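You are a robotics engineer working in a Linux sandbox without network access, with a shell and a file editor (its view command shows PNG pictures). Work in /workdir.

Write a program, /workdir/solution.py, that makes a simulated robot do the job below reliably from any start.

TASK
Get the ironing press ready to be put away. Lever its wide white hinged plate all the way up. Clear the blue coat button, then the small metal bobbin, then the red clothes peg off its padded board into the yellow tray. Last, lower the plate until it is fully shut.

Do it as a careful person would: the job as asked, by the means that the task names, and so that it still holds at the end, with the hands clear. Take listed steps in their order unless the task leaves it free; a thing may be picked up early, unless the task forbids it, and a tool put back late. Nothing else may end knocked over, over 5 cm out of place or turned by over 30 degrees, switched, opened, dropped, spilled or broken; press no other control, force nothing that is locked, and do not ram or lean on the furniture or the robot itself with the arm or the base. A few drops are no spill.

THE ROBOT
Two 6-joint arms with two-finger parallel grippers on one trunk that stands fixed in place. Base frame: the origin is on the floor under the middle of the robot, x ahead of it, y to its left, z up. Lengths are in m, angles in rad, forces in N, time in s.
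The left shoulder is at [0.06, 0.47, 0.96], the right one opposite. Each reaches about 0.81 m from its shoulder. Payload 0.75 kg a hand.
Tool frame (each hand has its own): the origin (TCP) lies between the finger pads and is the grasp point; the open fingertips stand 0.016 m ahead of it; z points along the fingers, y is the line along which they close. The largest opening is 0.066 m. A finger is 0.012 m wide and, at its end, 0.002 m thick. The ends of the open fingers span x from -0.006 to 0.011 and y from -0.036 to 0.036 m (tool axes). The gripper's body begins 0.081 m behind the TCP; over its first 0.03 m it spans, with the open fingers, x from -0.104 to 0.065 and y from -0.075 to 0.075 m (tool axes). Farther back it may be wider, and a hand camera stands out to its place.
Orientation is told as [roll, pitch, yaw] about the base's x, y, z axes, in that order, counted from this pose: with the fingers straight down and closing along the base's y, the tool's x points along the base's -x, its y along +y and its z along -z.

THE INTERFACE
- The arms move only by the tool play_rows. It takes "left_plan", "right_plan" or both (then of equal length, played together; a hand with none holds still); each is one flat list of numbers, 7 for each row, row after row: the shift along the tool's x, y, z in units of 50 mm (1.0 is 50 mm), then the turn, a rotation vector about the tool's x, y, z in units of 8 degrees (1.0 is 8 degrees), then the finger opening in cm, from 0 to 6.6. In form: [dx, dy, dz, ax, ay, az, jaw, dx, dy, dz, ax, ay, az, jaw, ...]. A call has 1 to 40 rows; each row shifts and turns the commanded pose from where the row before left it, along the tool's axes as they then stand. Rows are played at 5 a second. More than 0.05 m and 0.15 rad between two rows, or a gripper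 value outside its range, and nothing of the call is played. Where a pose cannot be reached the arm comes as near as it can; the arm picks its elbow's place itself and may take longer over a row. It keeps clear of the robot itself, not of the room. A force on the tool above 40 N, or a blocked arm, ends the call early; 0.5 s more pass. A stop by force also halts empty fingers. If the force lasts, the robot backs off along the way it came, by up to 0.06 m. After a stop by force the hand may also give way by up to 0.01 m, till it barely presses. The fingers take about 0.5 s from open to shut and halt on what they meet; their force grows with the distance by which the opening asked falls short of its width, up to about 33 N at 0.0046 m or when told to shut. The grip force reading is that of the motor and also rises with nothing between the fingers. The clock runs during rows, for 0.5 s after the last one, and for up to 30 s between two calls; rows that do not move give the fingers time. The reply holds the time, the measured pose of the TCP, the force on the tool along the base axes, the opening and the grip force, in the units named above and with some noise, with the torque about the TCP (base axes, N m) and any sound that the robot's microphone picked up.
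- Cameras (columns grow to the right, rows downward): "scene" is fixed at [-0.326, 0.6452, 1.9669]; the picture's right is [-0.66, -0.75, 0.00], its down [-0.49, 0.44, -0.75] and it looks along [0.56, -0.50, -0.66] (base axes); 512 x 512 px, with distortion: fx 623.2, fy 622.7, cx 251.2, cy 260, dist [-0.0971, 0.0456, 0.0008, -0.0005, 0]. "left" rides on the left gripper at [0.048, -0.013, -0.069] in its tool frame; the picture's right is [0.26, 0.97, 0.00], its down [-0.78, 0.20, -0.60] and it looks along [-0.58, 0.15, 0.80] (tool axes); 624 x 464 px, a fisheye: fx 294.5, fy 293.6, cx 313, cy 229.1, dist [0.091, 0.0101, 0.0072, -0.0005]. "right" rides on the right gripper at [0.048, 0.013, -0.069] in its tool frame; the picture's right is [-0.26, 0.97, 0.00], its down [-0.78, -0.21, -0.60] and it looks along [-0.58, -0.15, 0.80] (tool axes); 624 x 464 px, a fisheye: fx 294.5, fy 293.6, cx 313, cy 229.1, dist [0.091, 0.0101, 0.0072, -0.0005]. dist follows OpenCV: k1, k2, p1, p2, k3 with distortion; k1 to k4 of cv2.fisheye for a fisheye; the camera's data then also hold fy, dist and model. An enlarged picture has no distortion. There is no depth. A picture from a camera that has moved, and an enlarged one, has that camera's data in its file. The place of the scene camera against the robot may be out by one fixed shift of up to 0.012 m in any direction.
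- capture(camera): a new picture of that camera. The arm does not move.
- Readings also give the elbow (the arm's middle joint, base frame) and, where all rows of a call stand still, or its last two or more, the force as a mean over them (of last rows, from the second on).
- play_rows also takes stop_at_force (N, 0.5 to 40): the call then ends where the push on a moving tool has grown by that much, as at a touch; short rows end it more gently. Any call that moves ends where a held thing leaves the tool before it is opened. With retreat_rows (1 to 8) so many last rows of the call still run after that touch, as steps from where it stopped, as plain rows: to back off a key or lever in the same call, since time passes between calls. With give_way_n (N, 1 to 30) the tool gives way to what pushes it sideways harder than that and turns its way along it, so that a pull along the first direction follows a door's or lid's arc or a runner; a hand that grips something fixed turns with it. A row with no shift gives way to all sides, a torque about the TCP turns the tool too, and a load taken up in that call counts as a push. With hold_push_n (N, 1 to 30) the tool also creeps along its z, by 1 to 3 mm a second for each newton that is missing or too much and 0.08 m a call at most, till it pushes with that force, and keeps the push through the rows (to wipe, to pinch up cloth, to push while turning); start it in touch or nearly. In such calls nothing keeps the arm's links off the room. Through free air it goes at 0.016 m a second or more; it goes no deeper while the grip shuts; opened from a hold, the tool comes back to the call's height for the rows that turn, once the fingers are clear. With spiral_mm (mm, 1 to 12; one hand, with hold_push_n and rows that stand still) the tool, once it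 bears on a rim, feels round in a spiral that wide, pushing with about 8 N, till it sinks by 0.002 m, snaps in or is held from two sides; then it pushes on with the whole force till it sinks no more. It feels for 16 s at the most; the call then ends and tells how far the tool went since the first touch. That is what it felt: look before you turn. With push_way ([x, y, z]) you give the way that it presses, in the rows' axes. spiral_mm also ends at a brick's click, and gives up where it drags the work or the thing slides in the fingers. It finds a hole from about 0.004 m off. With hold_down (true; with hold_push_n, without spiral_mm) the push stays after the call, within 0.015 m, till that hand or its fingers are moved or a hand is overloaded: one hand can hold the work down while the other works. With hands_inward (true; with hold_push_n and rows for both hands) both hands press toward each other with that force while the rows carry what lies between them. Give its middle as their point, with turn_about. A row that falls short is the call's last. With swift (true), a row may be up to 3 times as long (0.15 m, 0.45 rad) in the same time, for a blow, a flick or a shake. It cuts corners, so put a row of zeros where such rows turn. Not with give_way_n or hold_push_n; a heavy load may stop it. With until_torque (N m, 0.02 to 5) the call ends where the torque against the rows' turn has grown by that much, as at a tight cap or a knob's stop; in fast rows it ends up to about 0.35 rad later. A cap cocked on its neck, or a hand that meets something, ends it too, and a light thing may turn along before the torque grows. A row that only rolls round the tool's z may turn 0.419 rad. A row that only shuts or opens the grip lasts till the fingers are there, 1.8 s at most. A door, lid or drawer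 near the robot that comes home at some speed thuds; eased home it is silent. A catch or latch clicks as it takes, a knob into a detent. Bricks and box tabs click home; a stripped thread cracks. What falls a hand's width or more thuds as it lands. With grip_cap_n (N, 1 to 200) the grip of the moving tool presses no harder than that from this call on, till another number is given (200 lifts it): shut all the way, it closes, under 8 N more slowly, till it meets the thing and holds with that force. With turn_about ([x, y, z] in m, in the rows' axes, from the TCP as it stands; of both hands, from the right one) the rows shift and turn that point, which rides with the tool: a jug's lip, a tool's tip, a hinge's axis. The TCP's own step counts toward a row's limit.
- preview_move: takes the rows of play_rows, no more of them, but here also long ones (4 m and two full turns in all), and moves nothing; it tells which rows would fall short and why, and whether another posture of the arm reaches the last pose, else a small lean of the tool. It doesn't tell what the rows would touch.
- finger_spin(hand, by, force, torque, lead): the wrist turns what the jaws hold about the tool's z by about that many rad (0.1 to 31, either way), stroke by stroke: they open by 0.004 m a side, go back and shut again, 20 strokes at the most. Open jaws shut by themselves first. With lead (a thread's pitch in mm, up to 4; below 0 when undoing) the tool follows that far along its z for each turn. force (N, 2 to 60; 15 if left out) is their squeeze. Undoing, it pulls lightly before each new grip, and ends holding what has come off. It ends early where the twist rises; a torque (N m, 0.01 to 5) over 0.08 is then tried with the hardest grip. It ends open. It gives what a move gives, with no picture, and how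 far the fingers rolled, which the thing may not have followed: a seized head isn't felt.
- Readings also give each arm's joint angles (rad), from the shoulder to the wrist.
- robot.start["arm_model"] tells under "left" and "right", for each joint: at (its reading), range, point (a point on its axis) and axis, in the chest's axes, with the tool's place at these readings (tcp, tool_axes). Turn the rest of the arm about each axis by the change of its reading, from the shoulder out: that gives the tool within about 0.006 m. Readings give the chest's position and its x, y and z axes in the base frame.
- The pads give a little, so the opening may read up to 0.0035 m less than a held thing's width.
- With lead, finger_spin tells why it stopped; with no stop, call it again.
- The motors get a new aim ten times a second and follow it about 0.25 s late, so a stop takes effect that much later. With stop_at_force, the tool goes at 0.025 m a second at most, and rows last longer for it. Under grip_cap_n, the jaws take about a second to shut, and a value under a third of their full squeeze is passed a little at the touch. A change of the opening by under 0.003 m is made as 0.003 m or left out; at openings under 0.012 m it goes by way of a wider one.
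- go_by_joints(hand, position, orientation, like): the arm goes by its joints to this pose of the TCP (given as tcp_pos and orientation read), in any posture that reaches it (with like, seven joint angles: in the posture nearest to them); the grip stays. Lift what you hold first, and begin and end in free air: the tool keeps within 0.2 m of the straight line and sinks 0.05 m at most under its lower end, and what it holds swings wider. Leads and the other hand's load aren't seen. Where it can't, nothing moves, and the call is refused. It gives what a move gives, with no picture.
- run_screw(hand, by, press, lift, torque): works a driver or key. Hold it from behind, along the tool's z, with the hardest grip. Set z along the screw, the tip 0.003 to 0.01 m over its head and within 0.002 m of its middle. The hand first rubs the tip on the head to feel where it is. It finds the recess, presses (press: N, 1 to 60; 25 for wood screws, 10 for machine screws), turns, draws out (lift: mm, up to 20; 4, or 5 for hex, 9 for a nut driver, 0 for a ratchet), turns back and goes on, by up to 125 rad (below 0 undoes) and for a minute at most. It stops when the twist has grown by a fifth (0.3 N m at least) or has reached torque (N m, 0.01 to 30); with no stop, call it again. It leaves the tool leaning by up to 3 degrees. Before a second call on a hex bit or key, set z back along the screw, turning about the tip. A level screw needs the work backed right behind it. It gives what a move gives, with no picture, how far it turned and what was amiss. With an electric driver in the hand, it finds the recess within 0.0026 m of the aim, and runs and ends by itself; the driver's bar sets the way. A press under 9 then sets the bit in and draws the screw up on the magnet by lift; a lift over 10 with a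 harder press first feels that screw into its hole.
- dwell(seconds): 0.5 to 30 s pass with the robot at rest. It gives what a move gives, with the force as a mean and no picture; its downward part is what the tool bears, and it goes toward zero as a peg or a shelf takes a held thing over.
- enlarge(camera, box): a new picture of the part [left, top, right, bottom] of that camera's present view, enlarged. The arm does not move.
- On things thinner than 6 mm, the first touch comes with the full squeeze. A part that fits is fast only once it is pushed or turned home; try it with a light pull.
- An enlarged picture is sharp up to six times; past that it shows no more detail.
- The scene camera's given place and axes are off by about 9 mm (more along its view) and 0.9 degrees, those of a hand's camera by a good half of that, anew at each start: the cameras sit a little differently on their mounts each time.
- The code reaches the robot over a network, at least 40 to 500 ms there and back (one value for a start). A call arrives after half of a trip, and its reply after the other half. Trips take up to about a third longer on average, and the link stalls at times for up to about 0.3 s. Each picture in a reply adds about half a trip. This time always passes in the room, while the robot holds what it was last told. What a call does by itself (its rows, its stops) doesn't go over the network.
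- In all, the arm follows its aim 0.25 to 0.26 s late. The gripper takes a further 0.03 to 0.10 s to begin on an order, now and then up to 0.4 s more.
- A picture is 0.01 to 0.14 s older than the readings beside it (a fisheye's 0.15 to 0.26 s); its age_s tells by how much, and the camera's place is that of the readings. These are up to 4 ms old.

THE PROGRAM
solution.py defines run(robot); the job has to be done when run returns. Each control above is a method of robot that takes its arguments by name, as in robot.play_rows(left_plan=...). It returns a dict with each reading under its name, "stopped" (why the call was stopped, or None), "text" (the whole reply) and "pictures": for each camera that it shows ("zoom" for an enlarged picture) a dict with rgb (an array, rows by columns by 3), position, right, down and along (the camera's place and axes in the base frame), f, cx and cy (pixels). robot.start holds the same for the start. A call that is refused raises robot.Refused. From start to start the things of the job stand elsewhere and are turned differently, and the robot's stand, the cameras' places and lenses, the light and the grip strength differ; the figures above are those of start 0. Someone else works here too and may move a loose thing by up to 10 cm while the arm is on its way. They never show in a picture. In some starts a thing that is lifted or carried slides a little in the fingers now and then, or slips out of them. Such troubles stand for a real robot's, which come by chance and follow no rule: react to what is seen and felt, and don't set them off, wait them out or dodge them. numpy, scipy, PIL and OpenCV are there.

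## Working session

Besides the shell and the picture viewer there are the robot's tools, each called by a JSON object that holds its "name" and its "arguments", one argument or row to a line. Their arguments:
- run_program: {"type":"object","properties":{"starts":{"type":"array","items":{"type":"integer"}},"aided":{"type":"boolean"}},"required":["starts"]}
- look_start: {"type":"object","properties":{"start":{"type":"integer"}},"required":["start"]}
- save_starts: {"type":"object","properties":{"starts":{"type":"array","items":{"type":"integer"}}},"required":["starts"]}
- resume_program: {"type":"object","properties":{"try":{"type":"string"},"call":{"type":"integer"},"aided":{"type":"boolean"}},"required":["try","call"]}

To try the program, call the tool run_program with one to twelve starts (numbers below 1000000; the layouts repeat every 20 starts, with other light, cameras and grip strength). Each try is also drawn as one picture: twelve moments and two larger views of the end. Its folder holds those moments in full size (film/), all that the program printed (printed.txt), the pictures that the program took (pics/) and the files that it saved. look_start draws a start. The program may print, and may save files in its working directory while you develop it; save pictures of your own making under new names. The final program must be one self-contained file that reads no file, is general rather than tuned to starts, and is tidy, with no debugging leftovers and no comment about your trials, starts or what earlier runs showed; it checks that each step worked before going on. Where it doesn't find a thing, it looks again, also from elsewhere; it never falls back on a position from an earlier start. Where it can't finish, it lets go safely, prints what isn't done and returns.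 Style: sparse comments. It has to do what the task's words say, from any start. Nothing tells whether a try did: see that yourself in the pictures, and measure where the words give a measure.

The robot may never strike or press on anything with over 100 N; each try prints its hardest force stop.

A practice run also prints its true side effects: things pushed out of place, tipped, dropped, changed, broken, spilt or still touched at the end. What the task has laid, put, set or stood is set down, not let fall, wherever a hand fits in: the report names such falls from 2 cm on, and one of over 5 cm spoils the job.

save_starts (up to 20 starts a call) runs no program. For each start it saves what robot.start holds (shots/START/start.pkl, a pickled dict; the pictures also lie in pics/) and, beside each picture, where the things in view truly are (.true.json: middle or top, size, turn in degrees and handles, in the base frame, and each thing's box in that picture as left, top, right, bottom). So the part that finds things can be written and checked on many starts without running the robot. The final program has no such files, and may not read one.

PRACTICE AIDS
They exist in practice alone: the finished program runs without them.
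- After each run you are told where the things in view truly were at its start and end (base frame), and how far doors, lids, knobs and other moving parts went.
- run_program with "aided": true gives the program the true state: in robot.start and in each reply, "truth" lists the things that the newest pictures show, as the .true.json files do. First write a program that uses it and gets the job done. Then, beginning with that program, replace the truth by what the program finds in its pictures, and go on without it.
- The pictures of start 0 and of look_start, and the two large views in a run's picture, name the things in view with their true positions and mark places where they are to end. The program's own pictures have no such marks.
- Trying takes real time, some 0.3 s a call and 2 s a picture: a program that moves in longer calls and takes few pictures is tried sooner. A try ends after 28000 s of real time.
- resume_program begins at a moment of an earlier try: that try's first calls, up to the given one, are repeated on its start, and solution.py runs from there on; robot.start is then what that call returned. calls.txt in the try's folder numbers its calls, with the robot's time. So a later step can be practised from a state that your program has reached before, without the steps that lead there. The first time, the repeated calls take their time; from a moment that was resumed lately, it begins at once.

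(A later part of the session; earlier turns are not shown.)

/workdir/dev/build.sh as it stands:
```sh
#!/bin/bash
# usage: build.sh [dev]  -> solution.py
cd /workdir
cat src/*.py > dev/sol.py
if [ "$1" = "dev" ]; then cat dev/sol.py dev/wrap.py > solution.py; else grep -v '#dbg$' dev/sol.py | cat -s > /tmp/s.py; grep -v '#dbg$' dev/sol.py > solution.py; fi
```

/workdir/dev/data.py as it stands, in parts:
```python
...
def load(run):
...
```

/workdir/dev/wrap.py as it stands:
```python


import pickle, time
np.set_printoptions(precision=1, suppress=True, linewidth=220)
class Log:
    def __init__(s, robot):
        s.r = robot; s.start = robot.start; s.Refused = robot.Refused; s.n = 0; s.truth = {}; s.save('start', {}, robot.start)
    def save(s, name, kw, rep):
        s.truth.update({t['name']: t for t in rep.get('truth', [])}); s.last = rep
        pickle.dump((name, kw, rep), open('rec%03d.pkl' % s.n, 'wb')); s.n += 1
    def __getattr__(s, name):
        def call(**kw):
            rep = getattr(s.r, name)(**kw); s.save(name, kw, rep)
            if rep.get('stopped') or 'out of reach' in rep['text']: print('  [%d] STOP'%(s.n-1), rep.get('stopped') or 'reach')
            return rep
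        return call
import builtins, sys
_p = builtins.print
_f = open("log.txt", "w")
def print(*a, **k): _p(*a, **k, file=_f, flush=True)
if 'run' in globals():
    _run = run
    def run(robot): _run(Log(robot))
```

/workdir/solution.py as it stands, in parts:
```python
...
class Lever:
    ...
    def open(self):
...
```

{"name": "run_program", "arguments": {
  "starts": [46,47,48,49,50,51,52,53,54,55]
}}

```text
start 46: the program ran to its end; ended at 258 s after 155 calls; force stops 1, the hardest at 40 N; side effects: none; picture: runs/025_start46/film.png
truly, at the start (base frame, m): ironing press plate middle [0.59, -0.09, 0.998], turned to 25.0 degrees (shut 0.0, open 60.0); coat button middle [0.52, -0.07, 0.887], turned 90.0 degrees; battery tray middle [0.369, 0.109, 0.811], turned -91.0 degrees; empty bobbin middle [0.51, 0.01, 0.891], turned 90.0 degrees; clothes peg middle [0.495, 0.1, 0.89], turned 90.0 degrees; sewing machine stitch dial middle [0.548, 0.48, 1.0], turned to 0.0 degrees (shut 0.0, open 180.0); red thread spool middle [0.64, 0.48, 1.106], turned 90.0 degrees; sewing machine handwheel middle [0.62, 0.418, 1.02], turned to 0.0 degrees (shut 0.0, open 360.0); sewing machine run switch middle [0.547, 0.48, 0.905], turned to -0.0 degrees (shut 0.0, open 50.0); bobbin winder spindle middle [0.63, 0.6, 1.083], turned to 0.0 degrees (shut 0.0, open 360.0); sewing machine winder switch middle [0.62, 0.66, 1.093], turned to -0.0 degrees (shut 0.0, open 50.0); sewing machine middle [0.595, 0.66, 0.97], turned -90.0 degrees
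truly, at the end (base frame, m): ironing press plate middle [0.586, -0.09, 0.921], turned to -0.0 degrees (shut 0.0, open 60.0); coat button middle [0.385, 0.085, 0.806], turned 84.0 degrees; battery tray middle [0.371, 0.113, 0.811], turned -91.0 degrees; empty bobbin middle [0.385, 0.14, 0.81], turned 153.0 degrees; clothes peg middle [0.353, 0.115, 0.809], turned 85.0 degrees
truly, parts that move: ironing press plate turns from 0 (shut) to 60 (open) degrees: 25 at the start, -0 to 60 on the way, -0 at the end; sewing machine stitch dial turns from 0 (shut) to 180 (open) degrees: 0 at the start, 0 to 0 on the way, 0 at the end; sewing machine handwheel turns from 0 (shut) to 360 (open) degrees: 0 at the start, 0 to 0 on the way, 0 at the end; sewing machine run switch turns from 0 (shut) to 50 (open) degrees: -0 at the start, -0 to -0 on the way, -0 at the end; bobbin winder spindle turns from 0 (shut) to 360 (open) degrees: 0 at the start, 0 to 0 on the way, 0 at the end; sewing machine winder switch turns from 0 (shut) to 50 (open) degrees: -0 at the start, -0 to -0 on the way, -0 at the end; ironing press heating shoe turns from -2 (shut) to 2 (open) degrees: 0.7 at the start, 0 to 1.2 on the way, 0 at the end; ironing press heat dial turns from 0 (shut) to 180 (open) degrees: 0 at the start, 0 to 0 on the way, 0 at the end
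Done: the button, the bobbin and the peg are in the tray, and the press is shut.

start 47: the program ran to its end; ended at 251 s after 156 calls; force stops 0; side effects: none; picture: runs/025_start47/film.png
truly, at the start (base frame, m): ironing press plate middle [0.54, 0.01, 0.998], turned to 25.0 degrees (shut 0.0, open 60.0); coat button middle [0.47, 0.03, 0.887], turned 90.0 degrees; battery tray middle [0.318, 0.179, 0.811], turned 91.0 degrees; empty bobbin middle [0.46, 0.11, 0.891], turned 90.0 degrees; clothes peg middle [0.445, 0.2, 0.89], turned 90.0 degrees; sewing machine stitch dial middle [0.498, 0.58, 1.0], turned to 0.0 degrees (shut 0.0, open 180.0); sewing machine handwheel middle [0.57, 0.518, 1.02], turned to 0.0 degrees (shut 0.0, open 360.0); red thread spool middle [0.59, 0.58, 1.106], turned 90.0 degrees; sewing machine run switch middle [0.497, 0.58, 0.905], turned to -0.0 degrees (shut 0.0, open 50.0); sewing machine middle [0.545, 0.76, 0.97], turned -90.0 degrees
truly, at the end (base frame, m): ironing press plate middle [0.536, 0.01, 0.921], turned to -0.0 degrees (shut 0.0, open 60.0); coat button middle [0.334, 0.149, 0.806], turned 89.0 degrees; battery tray middle [0.315, 0.18, 0.811], turned 90.0 degrees; empty bobbin middle [0.33, 0.204, 0.81], turned 141.0 degrees; clothes peg middle [0.295, 0.18, 0.809], turned 88.0 degrees; ironing press heat dial middle [0.427, 0.14, 0.834], turned to 0.0 degrees (shut 0.0, open 180.0)
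truly, parts that move: ironing press plate turns from 0 (shut) to 60 (open) degrees: 25 at the start, -0 to 60 on the way, -0 at the end; sewing machine stitch dial turns from 0 (shut) to 180 (open) degrees: 0 at the start, 0 to 0 on the way, 0 at the end; sewing machine handwheel turns from 0 (shut) to 360 (open) degrees: 0 at the start, 0 to 0 on the way, 0 at the end; sewing machine run switch turns from 0 (shut) to 50 (open) degrees: -0 at the start, -0 to -0 on the way, -0 at the end; ironing press heating shoe turns from -2 (shut) to 2 (open) degrees: 0.7 at the start, -0 to 1.2 on the way, -0 at the end; ironing press heat dial turns from 0 (shut) to 180 (open) degrees: 0 at the start, 0 to 0 on the way, 0 at the end; right sewing drawer slides from 0 (shut) to 320 (open) mm: 0 at the start, 0 to 0 on the way, 0 at the end
Done: the button, the bobbin and the peg are in the tray, and the press is shut.

start 48: the program ran to its end; ended at 292 s after 181 calls; force stops 1, the hardest at 40 N; side effects: none; picture: runs/025_start48/film.png
truly, at the start (base frame, m): ironing press plate middle [0.59, -0.04, 0.998], turned to 25.0 degrees (shut 0.0, open 60.0); coat button middle [0.52, -0.02, 0.887], turned 90.0 degrees; battery tray middle [0.376, 0.127, 0.811], turned 91.0 degrees; empty bobbin middle [0.51, 0.06, 0.891], turned 90.0 degrees; clothes peg middle [0.495, 0.15, 0.89], turned 90.0 degrees; sewing machine stitch dial middle [0.548, 0.53, 1.0], turned to 0.0 degrees (shut 0.0, open 180.0); sewing machine handwheel middle [0.62, 0.468, 1.02], turned to 0.0 degrees (shut 0.0, open 360.0); red thread spool middle [0.64, 0.53, 1.106], turned 90.0 degrees; sewing machine run switch middle [0.547, 0.53, 0.905], turned to -0.0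 degrees (shut 0.0, open 50.0); bobbin winder spindle middle [0.63, 0.65, 1.083], turned to 0.0 degrees (shut 0.0, open 360.0); sewing machine winder switch middle [0.62, 0.71, 1.093], turned to -0.0 degrees (shut 0.0, open 50.0); sewing machine middle [0.595, 0.71, 0.97], turned -90.0 degrees
truly, at the end (base frame, m): ironing press plate middle [0.586, -0.04, 0.921], turned to -0.0 degrees (shut 0.0, open 60.0); coat button middle [0.394, 0.095, 0.806], turned 89.0 degrees; battery tray middle [0.374, 0.124, 0.811], turned 92.0 degrees; empty bobbin middle [0.391, 0.152, 0.81], turned 98.0 degrees; clothes peg middle [0.358, 0.125, 0.809], turned 102.0 degrees
truly, parts that move: ironing press plate turns from 0 (shut) to 60 (open) degrees: 25 at the start, -0 to 60 on the way, -0 at the end; sewing machine stitch dial turns from 0 (shut) to 180 (open) degrees: 0 at the start, 0 to 0 on the way, 0 at the end; sewing machine handwheel turns from 0 (shut) to 360 (open) degrees: 0 at the start, 0 to 0 on the way, 0 at the end; sewing machine run switch turns from 0 (shut) to 50 (open) degrees: -0 at the start, -0 to -0 on the way, -0 at the end; bobbin winder spindle turns from 0 (shut) to 360 (open) degrees: 0 at the start, 0 to 0 on the way, 0 at the end; sewing machine winder switch turns from 0 (shut) to 50 (open) degrees: -0 at the start, -0 to -0 on the way, -0 at the end; ironing press heating shoe turns from -2 (shut) to 2 (open) degrees: 0.7 at the start, 0 to 1.2 on the way, 0 at the end; right sewing drawer slides from 0 (shut) to 320 (open) mm: 0 at the start, 0 to 0 on the way, 0 at the end
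Done: the button, the bobbin and the peg are in the tray, and the press is shut.

start 49: the program ran to its end; ended at 236 s after 143 calls; force stops 0; side effects: none; picture: runs/025_start49/film.png
truly, at the start (base frame, m): ironing press plate middle [0.59, -0.04, 0.998], turned to 25.0 degrees (shut 0.0, open 60.0); coat button middle [0.52, -0.02, 0.887], turned 90.0 degrees; battery tray middle [0.371, 0.161, 0.811], turned -88.0 degrees; empty bobbin middle [0.51, 0.06, 0.891], turned 90.0 degrees; clothes peg middle [0.495, 0.15, 0.89], turned 90.0 degrees; sewing machine stitch dial middle [0.548, 0.53, 1.0], turned to 0.0 degrees (shut 0.0, open 180.0); sewing machine handwheel middle [0.62, 0.468, 1.02], turned to 0.0 degrees (shut 0.0, open 360.0); red thread spool middle [0.64, 0.53, 1.106], turned 90.0 degrees; sewing machine run switch middle [0.547, 0.53, 0.905], turned to -0.0 degrees (shut 0.0, open 50.0); bobbin winder spindle middle [0.63, 0.65, 1.083], turned to 0.0 degrees (shut 0.0, open 360.0); sewing machine winder switch middle [0.62, 0.71, 1.093], turned to -0.0 degrees (shut 0.0, open 50.0); sewing machine middle [0.595, 0.71, 0.97], turned -90.0 degrees
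truly, at the end (base frame, m): ironing press plate middle [0.586, -0.04, 0.921], turned to -0.0 degrees (shut 0.0, open 60.0); coat button middle [0.389, 0.136, 0.806], turned 89.0 degrees; battery tray middle [0.369, 0.166, 0.811], turned -88.0 degrees; empty bobbin middle [0.389, 0.194, 0.81], turned 117.0 degrees; clothes peg middle [0.36, 0.165, 0.809], turned 89.0 degrees
truly, parts that move: ironing press plate turns from 0 (shut) to 60 (open) degrees: 25 at the start, -0 to 60 on the way, -0 at the end; sewing machine stitch dial turns from 0 (shut) to 180 (open) degrees: 0 at the start, 0 to 0 on the way, 0 at the end; sewing machine handwheel turns from 0 (shut) to 360 (open) degrees: 0 at the start, 0 to 0 on the way, 0 at the end; sewing machine run switch turns from 0 (shut) to 50 (open) degrees: -0 at the start, -0 to -0 on the way, -0 at the end; bobbin winder spindle turns from 0 (shut) to 360 (open) degrees: 0 at the start, 0 to 0 on the way, 0 at the end; sewing machine winder switch turns from 0 (shut) to 50 (open) degrees: -0 at the start, -0 to -0 on the way, -0 at the end; ironing press heating shoe turns from -2 (shut) to 2 (open) degrees: 0.7 at the start, 0 to 1.2 on the way, 0 at the end; right sewing drawer slides from 0 (shut) to 320 (open) mm: 0 at the start, 0 to 0 on the way, 0 at the end
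Done: the button, the bobbin and the peg are in the tray, and the press is shut.

start 50: the program ran to its end; ended at 263 s after 173 calls; force stops 0; side effects: none; picture: runs/025_start50/film.png
truly, at the start (base frame, m): ironing press plate middle [0.59, 0.01, 0.998], turned to 25.0 degrees (shut 0.0, open 60.0); coat button middle [0.52, 0.03, 0.887], turned 90.0 degrees; battery tray middle [0.39, 0.21, 0.811], turned 90.0 degrees; empty bobbin middle [0.51, 0.11, 0.891], turned 90.0 degrees; clothes peg middle [0.495, 0.2, 0.89], turned 90.0 degrees; sewing machine stitch dial middle [0.548, 0.58, 1.0], turned to 0.0 degrees (shut 0.0, open 180.0); sewing machine handwheel middle [0.62, 0.518, 1.02], turned to 0.0 degrees (shut 0.0, open 360.0); red thread spool middle [0.64, 0.58, 1.106], turned 90.0 degrees; sewing machine run switch middle [0.547, 0.58, 0.905], turned to -0.0 degrees (shut 0.0, open 50.0); bobbin winder spindle middle [0.63, 0.7, 1.083], turned to 0.0 degrees (shut 0.0, open 360.0)
truly, at the end (base frame, m): ironing press plate middle [0.586, 0.01, 0.921], turned to -0.0 degrees (shut 0.0, open 60.0); coat button middle [0.409, 0.2, 0.806], turned 128.0 degrees; battery tray middle [0.389, 0.224, 0.811], turned 91.0 degrees; empty bobbin middle [0.407, 0.249, 0.81], turned 118.0 degrees; clothes peg middle [0.373, 0.229, 0.809], turned 98.0 degrees; ironing press heat dial middle [0.477, 0.14, 0.834], turned to 0.0 degrees (shut 0.0, open 180.0)
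truly, parts that move: ironing press plate turns from 0 (shut) to 60 (open) degrees: 25 at the start, -0 to 60 on the way, -0 at the end; sewing machine stitch dial turns from 0 (shut) to 180 (open) degrees: 0 at the start, 0 to 0 on the way, 0 at the end; sewing machine handwheel turns from 0 (shut) to 360 (open) degrees: 0 at the start, 0 to 0 on the way, 0 at the end; sewing machine run switch turns from 0 (shut) to 50 (open) degrees: -0 at the start, -0 to -0 on the way, -0 at the end; bobbin winder spindle turns from 0 (shut) to 360 (open) degrees: 0 at the start, 0 to 0 on the way, 0 at the end; ironing press heating shoe turns from -2 (shut) to 2 (open) degrees: 0.7 at the start, 0 to 1.9 on the way, 0 at the end; ironing press heat dial turns from 0 (shut) to 180 (open) degrees: 0 at the start, 0 to 0 on the way, 0 at the end; right sewing drawer slides from 0 (shut) to 320 (open) mm: 0 at the start, 0 to 0 on the way, 0 at the end
Done: the button, the bobbin and the peg are in the tray, and the press is shut.

start 51: the program ran to its end; ended at 277 s after 158 calls; force stops 0; side effects: none; picture: runs/025_start51/film.png
truly, at the start (base frame, m): ironing press plate middle [0.54, -0.09, 0.998], turned to 25.0 degrees (shut 0.0, open 60.0); coat button middle [0.47, -0.07, 0.887], turned 90.0 degrees; battery tray middle [0.34, 0.11, 0.811], turned 90.0 degrees; empty bobbin middle [0.46, 0.01, 0.891], turned 90.0 degrees; clothes peg middle [0.445, 0.1, 0.89], turned 90.0 degrees; sewing machine stitch dial middle [0.498, 0.48, 1.0], turned to 0.0 degrees (shut 0.0, open 180.0); red thread spool middle [0.59, 0.48, 1.106], turned 90.0 degrees; sewing machine handwheel middle [0.57, 0.418, 1.02], turned to 0.0 degrees (shut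 0.0, open 360.0); bobbin winder spindle middle [0.58, 0.6, 1.083], turned to 0.0 degrees (shut 0.0, open 360.0); sewing machine run switch middle [0.497, 0.48, 0.905], turned to -0.0 degrees (shut 0.0, open 50.0); sewing machine winder switch middle [0.57, 0.66, 1.093], turned to -0.0 degrees (shut 0.0, open 50.0); sewing machine middle [0.545, 0.66, 0.97], turned -90.0 degrees
truly, at the end (base frame, m): ironing press plate middle [0.536, -0.09, 0.921], turned to -0.0 degrees (shut 0.0, open 60.0); coat button middle [0.362, 0.089, 0.806], turned 116.0 degrees; battery tray middle [0.34, 0.117, 0.811], turned 90.0 degrees; empty bobbin middle [0.361, 0.141, 0.81], turned 135.0 degrees; clothes peg middle [0.34, 0.115, 0.809], turned 177.0 degrees; sewing machine stitch dial middle [0.498, 0.48, 1.0], turned to 0.0 degrees (shut 0.0, open 180.0); sewing machine handwheel middle [0.57, 0.418, 1.02], turned to 0.0 degrees (shut 0.0, open 360.0)
truly, parts that move: ironing press plate turns from 0 (shut) to 60 (open) degrees: 25 at the start, -0 to 60 on the way, -0 at the end; sewing machine stitch dial turns from 0 (shut) to 180 (open) degrees: 0 at the start, 0 to 0 on the way, 0 at the end; sewing machine handwheel turns from 0 (shut) to 360 (open) degrees: 0 at the start, 0 to 0 on the way, 0 at the end; bobbin winder spindle turns from 0 (shut) to 360 (open) degrees: 0 at the start, 0 to 0 on the way, 0 at the end; sewing machine run switch turns from 0 (shut) to 50 (open) degrees: -0 at the start, -0 to -0 on the way, -0 at the end; sewing machine winder switch turns from 0 (shut) to 50 (open) degrees: -0 at the start, -0 to -0 on the way, -0 at the end; ironing press heat dial turns from 0 (shut) to 180 (open) degrees: 0 at the start, 0 to 0 on the way,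 0 at the end; ironing press heating shoe turns from -2 (shut) to 2 (open) degrees: 0.7 at the start, 0 to 1.2 on the way, 0 at the end
Done: the button, the bobbin and the peg are in the tray, and the press is shut.

start 52: the program ran to its end; ended at 265 s after 159 calls; force stops 0; side effects: none; picture: runs/025_start52/film.png
truly, at the start (base frame, m): ironing press plate middle [0.54, 0.01, 0.998], turned to 25.0 degrees (shut 0.0, open 60.0); coat button middle [0.47, 0.03, 0.887], turned 90.0 degrees; battery tray middle [0.34, 0.21, 0.811], turned 90.0 degrees; empty bobbin middle [0.46, 0.11, 0.891], turned 90.0 degrees; clothes peg middle [0.445, 0.2, 0.89], turned 90.0 degrees; sewing machine stitch dial middle [0.498, 0.58, 1.0], turned to 0.0 degrees (shut 0.0, open 180.0); sewing machine handwheel middle [0.57, 0.518, 1.02], turned to 0.0 degrees (shut 0.0, open 360.0); red thread spool middle [0.59, 0.58, 1.106], turned 90.0 degrees; sewing machine run switch middle [0.497, 0.58, 0.905], turned to -0.0 degrees (shut 0.0, open 50.0); bobbin winder spindle middle [0.58, 0.7, 1.083], turned to 0.0 degrees (shut 0.0, open 360.0); sewing machine middle [0.545, 0.76, 0.97], turned -90.0 degrees
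truly, at the end (base frame, m): ironing press plate middle [0.536, 0.01, 0.921], turned to -0.0 degrees (shut 0.0, open 60.0); coat button middle [0.355, 0.189, 0.806], turned 138.0 degrees; battery tray middle [0.336, 0.212, 0.811], turned 90.0 degrees; empty bobbin middle [0.356, 0.236, 0.81], turned 159.0 degrees; clothes peg middle [0.323, 0.217, 0.809], turned 92.0 degrees
truly, parts that move: ironing press plate turns from 0 (shut) to 60 (open) degrees: 25 at the start, -0 to 60 on the way, -0 at the end; sewing machine stitch dial turns from 0 (shut) to 180 (open) degrees: 0 at the start, 0 to 0 on the way, 0 at the end; sewing machine handwheel turns from 0 (shut) to 360 (open) degrees: 0 at the start, 0 to 0 on the way, 0 at the end; sewing machine run switch turns from 0 (shut) to 50 (open) degrees: -0 at the start, -0 to -0 on the way, -0 at the end; bobbin winder spindle turns from 0 (shut) to 360 (open) degrees: 0 at the start, 0 to 0 on the way, 0 at the end; ironing press heating shoe turns from -2 (shut) to 2 (open) degrees: 0.7 at the start, 0 to 1.2 on the way, 0 at the end; right sewing drawer slides from 0 (shut) to 320 (open) mm: 0 at the start, 0 to 0 on the way, 0 at the end; ironing press heat dial turns from 0 (shut) to 180 (open) degrees: 0 at the start, 0 to 0 on the way, 0 at the end
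Done: the button, the bobbin and the peg are in the tray, and the press is shut.

start 53: the program ran to its end; ended at 261 s after 153 calls; force stops 0; side effects: none; picture: runs/025_start53/film.png
truly, at the start (base frame, m): ironing press plate middle [0.54, -0.04, 0.998], turned to 25.0 degrees (shut 0.0, open 60.0); coat button middle [0.47, -0.02, 0.887], turned 90.0 degrees; battery tray middle [0.34, 0.16, 0.811], turned 90.0 degrees; empty bobbin middle [0.46, 0.06, 0.891], turned 90.0 degrees; clothes peg middle [0.445, 0.15, 0.89], turned 90.0 degrees; sewing machine stitch dial middle [0.498, 0.53, 1.0], turned to 0.0 degrees (shut 0.0, open 180.0); red thread spool middle [0.59, 0.53, 1.106], turned 90.0 degrees; sewing machine handwheel middle [0.57, 0.468, 1.02], turned to 0.0 degrees (shut 0.0, open 360.0); sewing machine run switch middle [0.497, 0.53, 0.905], turned to -0.0 degrees (shut 0.0, open 50.0); bobbin winder spindle middle [0.58, 0.65, 1.083], turned to 0.0 degrees (shut 0.0, open 360.0); sewing machine winder switch middle [0.57, 0.71, 1.093], turned to -0.0 degrees (shut 0.0, open 50.0); sewing machine middle [0.545, 0.71, 0.97], turned -90.0 degrees
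truly, at the end (base frame, m): ironing press plate middle [0.536, -0.04, 0.921], turned to -0.0 degrees (shut 0.0, open 60.0); coat button middle [0.366, 0.148, 0.806], turned 116.0 degrees; battery tray middle [0.339, 0.173, 0.811], turned 91.0 degrees; empty bobbin middle [0.355, 0.197, 0.81], turned 155.0 degrees; clothes peg middle [0.33, 0.175, 0.809], turned 102.0 degrees
truly, parts that move: ironing press plate turns from 0 (shut) to 60 (open) degrees: 25 at the start, -0 to 60 on the way, -0 at the end; sewing machine stitch dial turns from 0 (shut) to 180 (open) degrees: 0 at the start, 0 to 0 on the way, 0 at the end; sewing machine handwheel turns from 0 (shut) to 360 (open) degrees: 0 at the start, 0 to 0 on the way, 0 at the end; sewing machine run switch turns from 0 (shut) to 50 (open) degrees: -0 at the start, -0 to -0 on the way, -0 at the end; bobbin winder spindle turns from 0 (shut) to 360 (open) degrees: 0 at the start, 0 to 0 on the way, 0 at the end; sewing machine winder switch turns from 0 (shut) to 50 (open) degrees: -0 at the start, -0 to -0 on the way, -0 at the end; ironing press heat dial turns from 0 (shut) to 180 (open) degrees: 0 at the start, 0 to 0 on the way, 0 at the end; ironing press heating shoe turns from -2 (shut) to 2 (open) degrees: 0.7 at the start, -0 to 1.2 on the way, -0 at the end
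Done: the button, the bobbin and the peg are in the tray, and the press is shut.

start 54: the program ran to its end; ended at 272 s after 161 calls; force stops 0; side effects: none; picture: runs/025_start54/film.png
truly, at the start (base frame, m): ironing press plate middle [0.54, -0.09, 0.998], turned to 25.0 degrees (shut 0.0, open 60.0); coat button middle [0.47, -0.07, 0.887], turned 90.0 degrees; battery tray middle [0.34, 0.11, 0.811], turned 90.0 degrees; empty bobbin middle [0.46, 0.01, 0.891], turned 90.0 degrees; clothes peg middle [0.445, 0.1, 0.89], turned 90.0 degrees; sewing machine stitch dial middle [0.498, 0.48, 1.0], turned to 0.0 degrees (shut 0.0, open 180.0); red thread spool middle [0.59, 0.48, 1.106], turned 90.0 degrees; sewing machine handwheel middle [0.57, 0.418, 1.02], turned to 0.0 degrees (shut 0.0, open 360.0); bobbin winder spindle middle [0.58, 0.6, 1.083], turned to 0.0 degrees (shut 0.0, open 360.0); sewing machine run switch middle [0.497, 0.48, 0.905], turned to -0.0 degrees (shut 0.0, open 50.0); sewing machine winder switch middle [0.57, 0.66, 1.093], turned to -0.0 degrees (shut 0.0, open 50.0); sewing machine middle [0.545, 0.66, 0.97], turned -90.0 degrees
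truly, at the end (base frame, m): ironing press plate middle [0.536, -0.09, 0.921], turned to -0.0 degrees (shut 0.0, open 60.0); coat button middle [0.365, 0.096, 0.806], turned 114.0 degrees; battery tray middle [0.343, 0.122, 0.811], turned 90.0 degrees; empty bobbin middle [0.362, 0.148, 0.81], turned 134.0 degrees; clothes peg middle [0.328, 0.124, 0.809], turned 100.0 degrees; sewing machine stitch dial middle [0.498, 0.48, 1.0], turned to 0.0 degrees (shut 0.0, open 180.0); sewing machine handwheel middle [0.57, 0.418, 1.02], turned to 0.0 degrees (shut 0.0, open 360.0); ironing press heating shoe middle [0.53, -0.09, 0.892], turned to 0.0 degrees (shut -2.0, open 2.0)
truly, parts that move: ironing press plate turns from 0 (shut) to 60 (open) degrees: 25 at the start, -0 to 60 on the way, -0 at the end; sewing machine stitch dial turns from 0 (shut) to 180 (open) degrees: 0 at the start, 0 to 0 on the way, 0 at the end; sewing machine handwheel turns from 0 (shut) to 360 (open) degrees: 0 at the start, 0 to 0 on the way, 0 at the end; bobbin winder spindle turns from 0 (shut) to 360 (open) degrees: 0 at the start, 0 to 0 on the way, 0 at the end; sewing machine run switch turns from 0 (shut) to 50 (open) degrees: -0 at the start, -0 to -0 on the way, -0 at the end; sewing machine winder switch turns from 0 (shut) to 50 (open) degrees: -0 at the start, -0 to -0 on the way, -0 at the end; ironing press heating shoe turns from -2 (shut) to 2 (open) degrees: 0.7 at the start, 0 to 1.2 on the way, 0 at the end; right sewing drawer slides from 0 (shut) to 320 (open) mm: 0 at the start, 0 to 0 on the way, 0 at the end
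Done: the button, the bobbin and the peg are in the tray, and the press is shut.

start 55: the program ran to its end; ended at 256 s after 141 calls; force stops 0; side effects: none; picture: runs/025_start55/film.png
truly, at the start (base frame, m): ironing press plate middle [0.54, 0.01, 0.998], turned to 25.0 degrees (shut 0.0, open 60.0); coat button middle [0.47, 0.03, 0.887], turned 90.0 degrees; battery tray middle [0.34, 0.21, 0.811], turned 90.0 degrees; empty bobbin middle [0.46, 0.11, 0.891], turned 90.0 degrees; clothes peg middle [0.445, 0.2, 0.89], turned 90.0 degrees; sewing machine stitch dial middle [0.498, 0.58, 1.0], turned to 0.0 degrees (shut 0.0, open 180.0); sewing machine handwheel middle [0.57, 0.518, 1.02], turned to 0.0 degrees (shut 0.0, open 360.0); red thread spool middle [0.59, 0.58, 1.106], turned 90.0 degrees; sewing machine run switch middle [0.497, 0.58, 0.905], turned to -0.0 degrees (shut 0.0, open 50.0); bobbin winder spindle middle [0.58, 0.7, 1.083], turned to 0.0 degrees (shut 0.0, open 360.0); sewing machine middle [0.545, 0.76, 0.97], turned -90.0 degrees
truly, at the end (base frame, m): ironing press plate middle [0.536, 0.01, 0.921], turned to -0.0 degrees (shut 0.0, open 60.0); coat button middle [0.352, 0.251, 0.806], turned 137.0 degrees; battery tray middle [0.333, 0.227, 0.811], turned 90.0 degrees; empty bobbin middle [0.354, 0.203, 0.81], turned 126.0 degrees; clothes peg middle [0.326, 0.219, 0.809], turned 93.0 degrees; ironing press heat dial middle [0.427, 0.14, 0.834], turned to 0.0 degrees (shut 0.0, open 180.0)
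truly, parts that move: ironing press plate turns from 0 (shut) to 60 (open) degrees: 25 at the start, -0 to 60 on the way, -0 at the end; sewing machine stitch dial turns from 0 (shut) to 180 (open) degrees: 0 at the start, 0 to 0 on the way, 0 at the end; sewing machine handwheel turns from 0 (shut) to 360 (open) degrees: 0 at the start, 0 to 0 on the way, 0 at the end; sewing machine run switch turns from 0 (shut) to 50 (open) degrees: -0 at the start, -0 to -0 on the way, -0 at the end; bobbin winder spindle turns from 0 (shut) to 360 (open) degrees: 0 at the start, 0 to 0 on the way, 0 at the end; ironing press heating shoe turns from -2 (shut) to 2 (open) degrees: 0.7 at the start, 0 to 1.2 on the way, 0 at the end; ironing press heat dial turns from 0 (shut) to 180 (open) degrees: 0 at the start, 0 to 0 on the way, 0 at the end; right sewing drawer slides from 0 (shut) to 320 (open) mm: 0 at the start, 0 to 0 on the way, 0 at the end
Done: the button, the bobbin and the peg are in the tray, and the press is shut.
```

```bash
cd /workdir; cp -r src dev/src_025; cp solution.py dev/solution_025.py; python - <<'EOF'
from PIL import Image, ImageDraw
import glob
for s in (48,50):
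    fs=sorted(glob.glob('runs/025_start%d/pics/*_left.png'%s))
    sel=[f for f in fs if int(f.split('/')[-1][:3])>=40][:36]
    W=Image.new('RGB',(6*312,6*232))
    for i,f in enumerate(sel):
        im=Image.open(f).resize((312,232)); ImageDraw.Draw(im).text((5,5),f.split('/')[-1][:3],fill=(255,0,255)); W.paste(im,((i%6)*312,(i//6)*232))
    W.save('/tmp/m%d.png'%s)
EOF
```

```text
(no output)
```

View /tmp/m48.png

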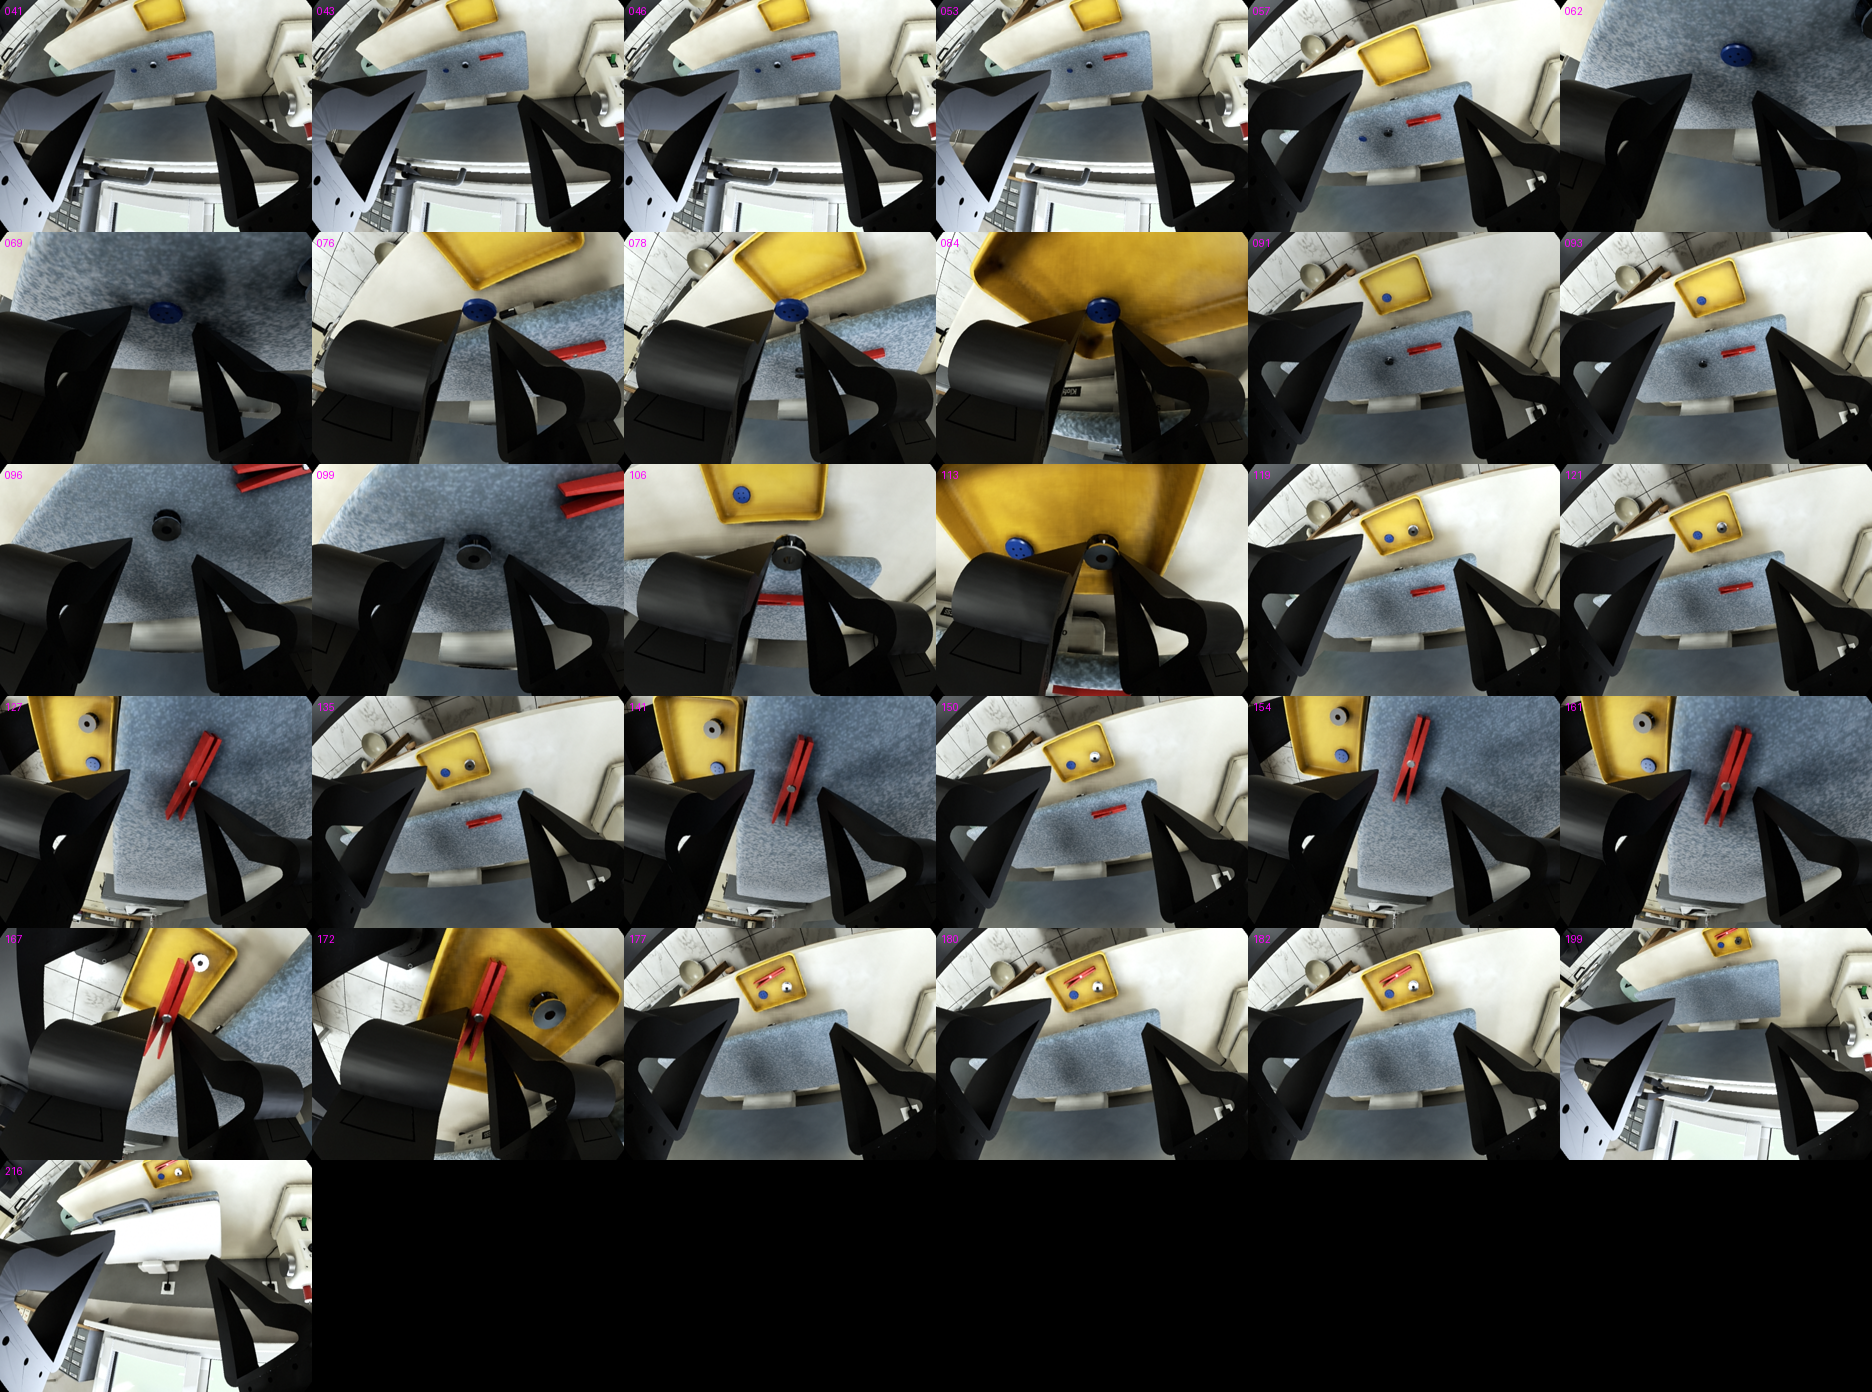

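View /tmp/m50.png

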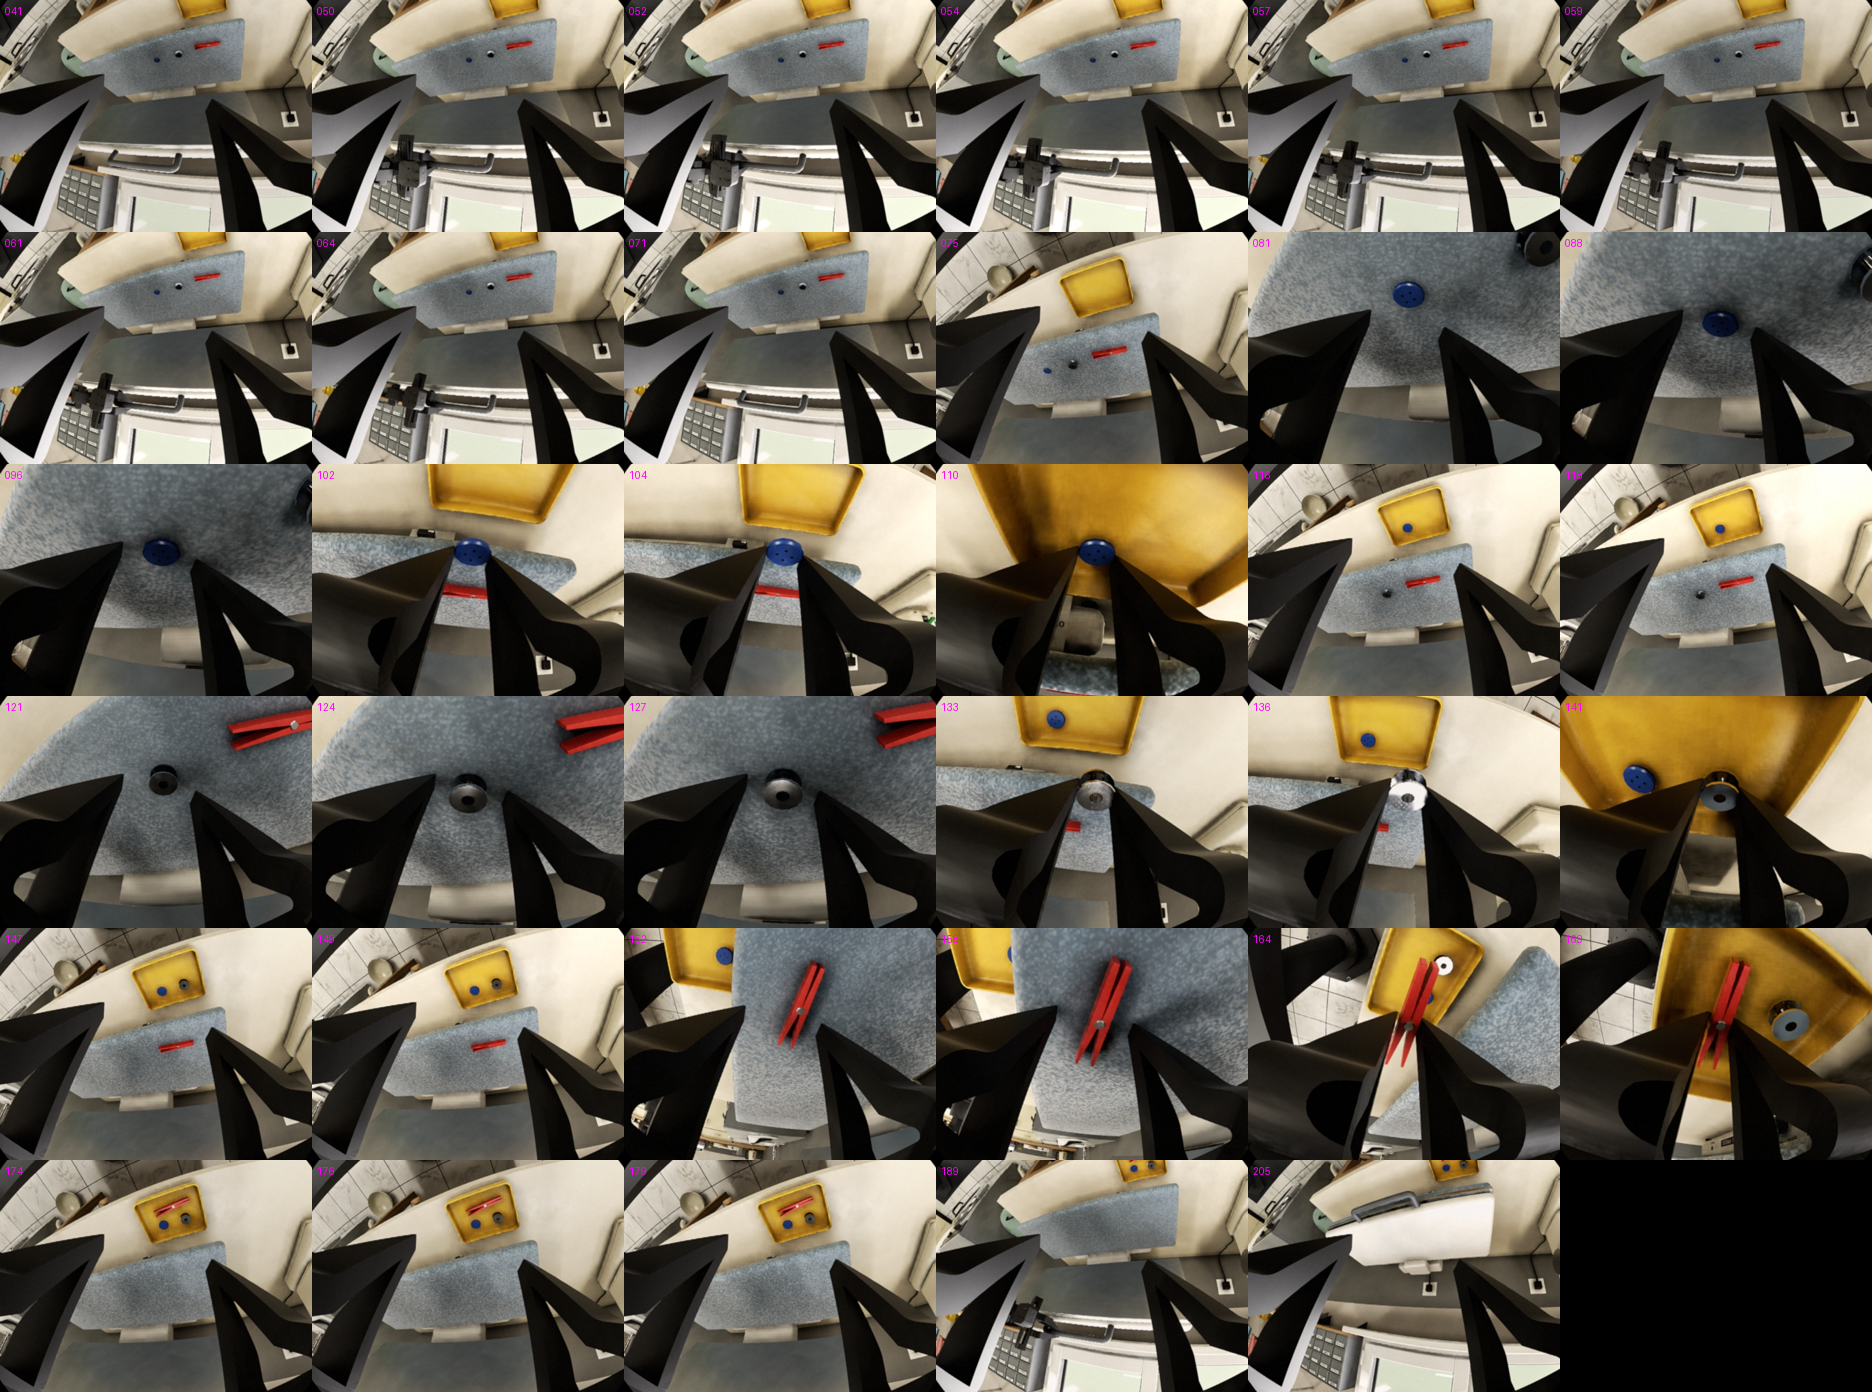

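```bash
cd /workdir; bash dev/build.sh dev; cd dev; cat > t52.py <<'EOF'
import glob,pickle,numpy as np,sys
for d in sorted(sum([glob.glob('/workdir/runs/%s_*'%p) for p in sys.argv[1:]],[])):
    last={}; tcp=None; near={}
    for f in sorted(glob.glob(d+'/rec*.pkl')):
        n,kw,r=pickle.load(open(f,'rb'))
        if 'left_tcp_pos' in r:
            tcp=np.array(r['left_tcp_pos'])
            for k,p in last.items(): near[k]=min(near.get(k,9),np.linalg.norm(tcp-p))
        for t in r.get('truth',[]):
            if t['name'] in('coat button','empty bobbin','clothes peg','battery tray'):
                p=np.array(t['centre']); k=t['name']
                if k in last and np.linalg.norm(p-last[k])>0.012 and near.get(k,9)>0.05 and abs(p[2]-last[k][2])<.003: print(d[-11:],f[-7:-4],k,last[k],p,'nearest %.2f'%near.get(k,9))
                last[k]=p; near[k]=np.linalg.norm(tcp-p)
EOF
python t52.py 008 015 016 017 018 019 021 022 024
```

```text
/015_start1 082 empty bobbin [0.461 0.06  0.891] [0.55  0.093 0.891] nearest 0.05
```

{"name": "run_program", "arguments": {
  "starts": [48,50],
  "aided": true
}}

```text
start 48: the program ran to its end; ended at 341 s after 231 calls; force stops 1, the hardest at 40 N; side effects: none; picture: runs/026_start48/film.png
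truly, at the start (base frame, m): ironing press plate middle [0.59, -0.04, 0.998], turned to 25.0 degrees (shut 0.0, open 60.0); coat button middle [0.52, -0.02, 0.887], turned 90.0 degrees; battery tray middle [0.376, 0.127, 0.811], turned 91.0 degrees; empty bobbin middle [0.51, 0.06, 0.891], turned 90.0 degrees; clothes peg middle [0.495, 0.15, 0.89], turned 90.0 degrees; sewing machine stitch dial middle [0.548, 0.53, 1.0], turned to 0.0 degrees (shut 0.0, open 180.0); sewing machine handwheel middle [0.62, 0.468, 1.02], turned to 0.0 degrees (shut 0.0, open 360.0); red thread spool middle [0.64, 0.53, 1.106], turned 90.0 degrees; sewing machine run switch middle [0.547, 0.53, 0.905], turned to -0.0 degrees (shut 0.0, open 50.0); bobbin winder spindle middle [0.63, 0.65, 1.083], turned to 0.0 degrees (shut 0.0, open 360.0); sewing machine winder switch middle [0.62, 0.71, 1.093], turned to -0.0 degrees (shut 0.0, open 50.0); sewing machine middle [0.595, 0.71, 0.97], turned -90.0 degrees
truly, at the end (base frame, m): ironing press plate middle [0.646, -0.04, 1.085], turned to 59.2 degrees (shut 0.0, open 60.0); coat button middle [0.394, 0.095, 0.806], turned 87.0 degrees; battery tray middle [0.371, 0.128, 0.811], turned 91.0 degrees; empty bobbin middle [0.391, 0.154, 0.81], turned 114.0 degrees; clothes peg middle [0.359, 0.128, 0.809], turned 88.0 degrees; right sewing drawer middle [0.506, 0.0, 0.684], slid to 0.0 (shut 0.0, open 0.32); ironing press heating shoe middle [0.618, -0.04, 1.074], turned to 1.2 degrees (shut -2.0, open 2.0); ironing press middle [0.62, -0.04, 0.875], turned -90.0 degrees
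truly, parts that move: ironing press plate turns from 0 (shut) to 60 (open) degrees: 25 at the start, 23.7 to 60 on the way, 59.2 at the end; sewing machine stitch dial turns from 0 (shut) to 180 (open) degrees: 0 at the start, 0 to 0 on the way, 0 at the end; sewing machine handwheel turns from 0 (shut) to 360 (open) degrees: 0 at the start, 0 to 0 on the way, 0 at the end; sewing machine run switch turns from 0 (shut) to 50 (open) degrees: -0 at the start, -0 to -0 on the way, -0 at the end; bobbin winder spindle turns from 0 (shut) to 360 (open) degrees: 0 at the start, 0 to 0 on the way, 0 at the end; sewing machine winder switch turns from 0 (shut) to 50 (open) degrees: -0 at the start, -0 to -0 on the way, -0 at the end; ironing press heating shoe turns from -2 (shut) to 2 (open) degrees: 0.7 at the start, 0.5 to 1.2 on the way, 1.2 at the end; right sewing drawer slides from 0 (shut) to 320 (open) mm: 0 at the start, 0 to 0 on the way, 0 at the end

start 50: the program ran to its end; ended at 250 s after 160 calls; force stops 0; side effects: none; picture: runs/026_start50/film.png
truly, at the start (base frame, m): ironing press plate middle [0.59, 0.01, 0.998], turned to 25.0 degrees (shut 0.0, open 60.0); coat button middle [0.52, 0.03, 0.887], turned 90.0 degrees; battery tray middle [0.39, 0.21, 0.811], turned 90.0 degrees; empty bobbin middle [0.51, 0.11, 0.891], turned 90.0 degrees; clothes peg middle [0.495, 0.2, 0.89], turned 90.0 degrees; sewing machine stitch dial middle [0.548, 0.58, 1.0], turned to 0.0 degrees (shut 0.0, open 180.0); sewing machine handwheel middle [0.62, 0.518, 1.02], turned to 0.0 degrees (shut 0.0, open 360.0); red thread spool middle [0.64, 0.58, 1.106], turned 90.0 degrees; sewing machine run switch middle [0.547, 0.58, 0.905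], turned to -0.0 degrees (shut 0.0, open 50.0); bobbin winder spindle middle [0.63, 0.7, 1.083], turned to 0.0 degrees (shut 0.0, open 360.0)
truly, at the end (base frame, m): ironing press plate middle [0.586, 0.01, 0.921], turned to -0.0 degrees (shut 0.0, open 60.0); coat button middle [0.411, 0.202, 0.806], turned 127.0 degrees; battery tray middle [0.39, 0.223, 0.811], turned 90.0 degrees; empty bobbin middle [0.409, 0.251, 0.81], turned 118.0 degrees; clothes peg middle [0.379, 0.216, 0.809], turned 98.0 degrees; ironing press heat dial middle [0.477, 0.14, 0.834], turned to 0.0 degrees (shut 0.0, open 180.0)
truly, parts that move: ironing press plate turns from 0 (shut) to 60 (open) degrees: 25 at the start, -0 to 60 on the way, -0 at the end; sewing machine stitch dial turns from 0 (shut) to 180 (open) degrees: 0 at the start, 0 to 0 on the way, 0 at the end; sewing machine handwheel turns from 0 (shut) to 360 (open) degrees: 0 at the start, 0 to 0 on the way, 0 at the end; sewing machine run switch turns from 0 (shut) to 50 (open) degrees: -0 at the start, -0 to -0 on the way, -0 at the end; bobbin winder spindle turns from 0 (shut) to 360 (open) degrees: 0 at the start, 0 to 0 on the way, 0 at the end; ironing press heating shoe turns from -2 (shut) to 2 (open) degrees: 0.7 at the start, 0 to 1.2 on the way, 0 at the end; ironing press heat dial turns from 0 (shut) to 180 (open) degrees: 0 at the start, 0 to 0 on the way, 0 at the end; right sewing drawer slides from 0 (shut) to 320 (open) mm: 0 at the start, 0 to 0 on the way, 0 at the end
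```

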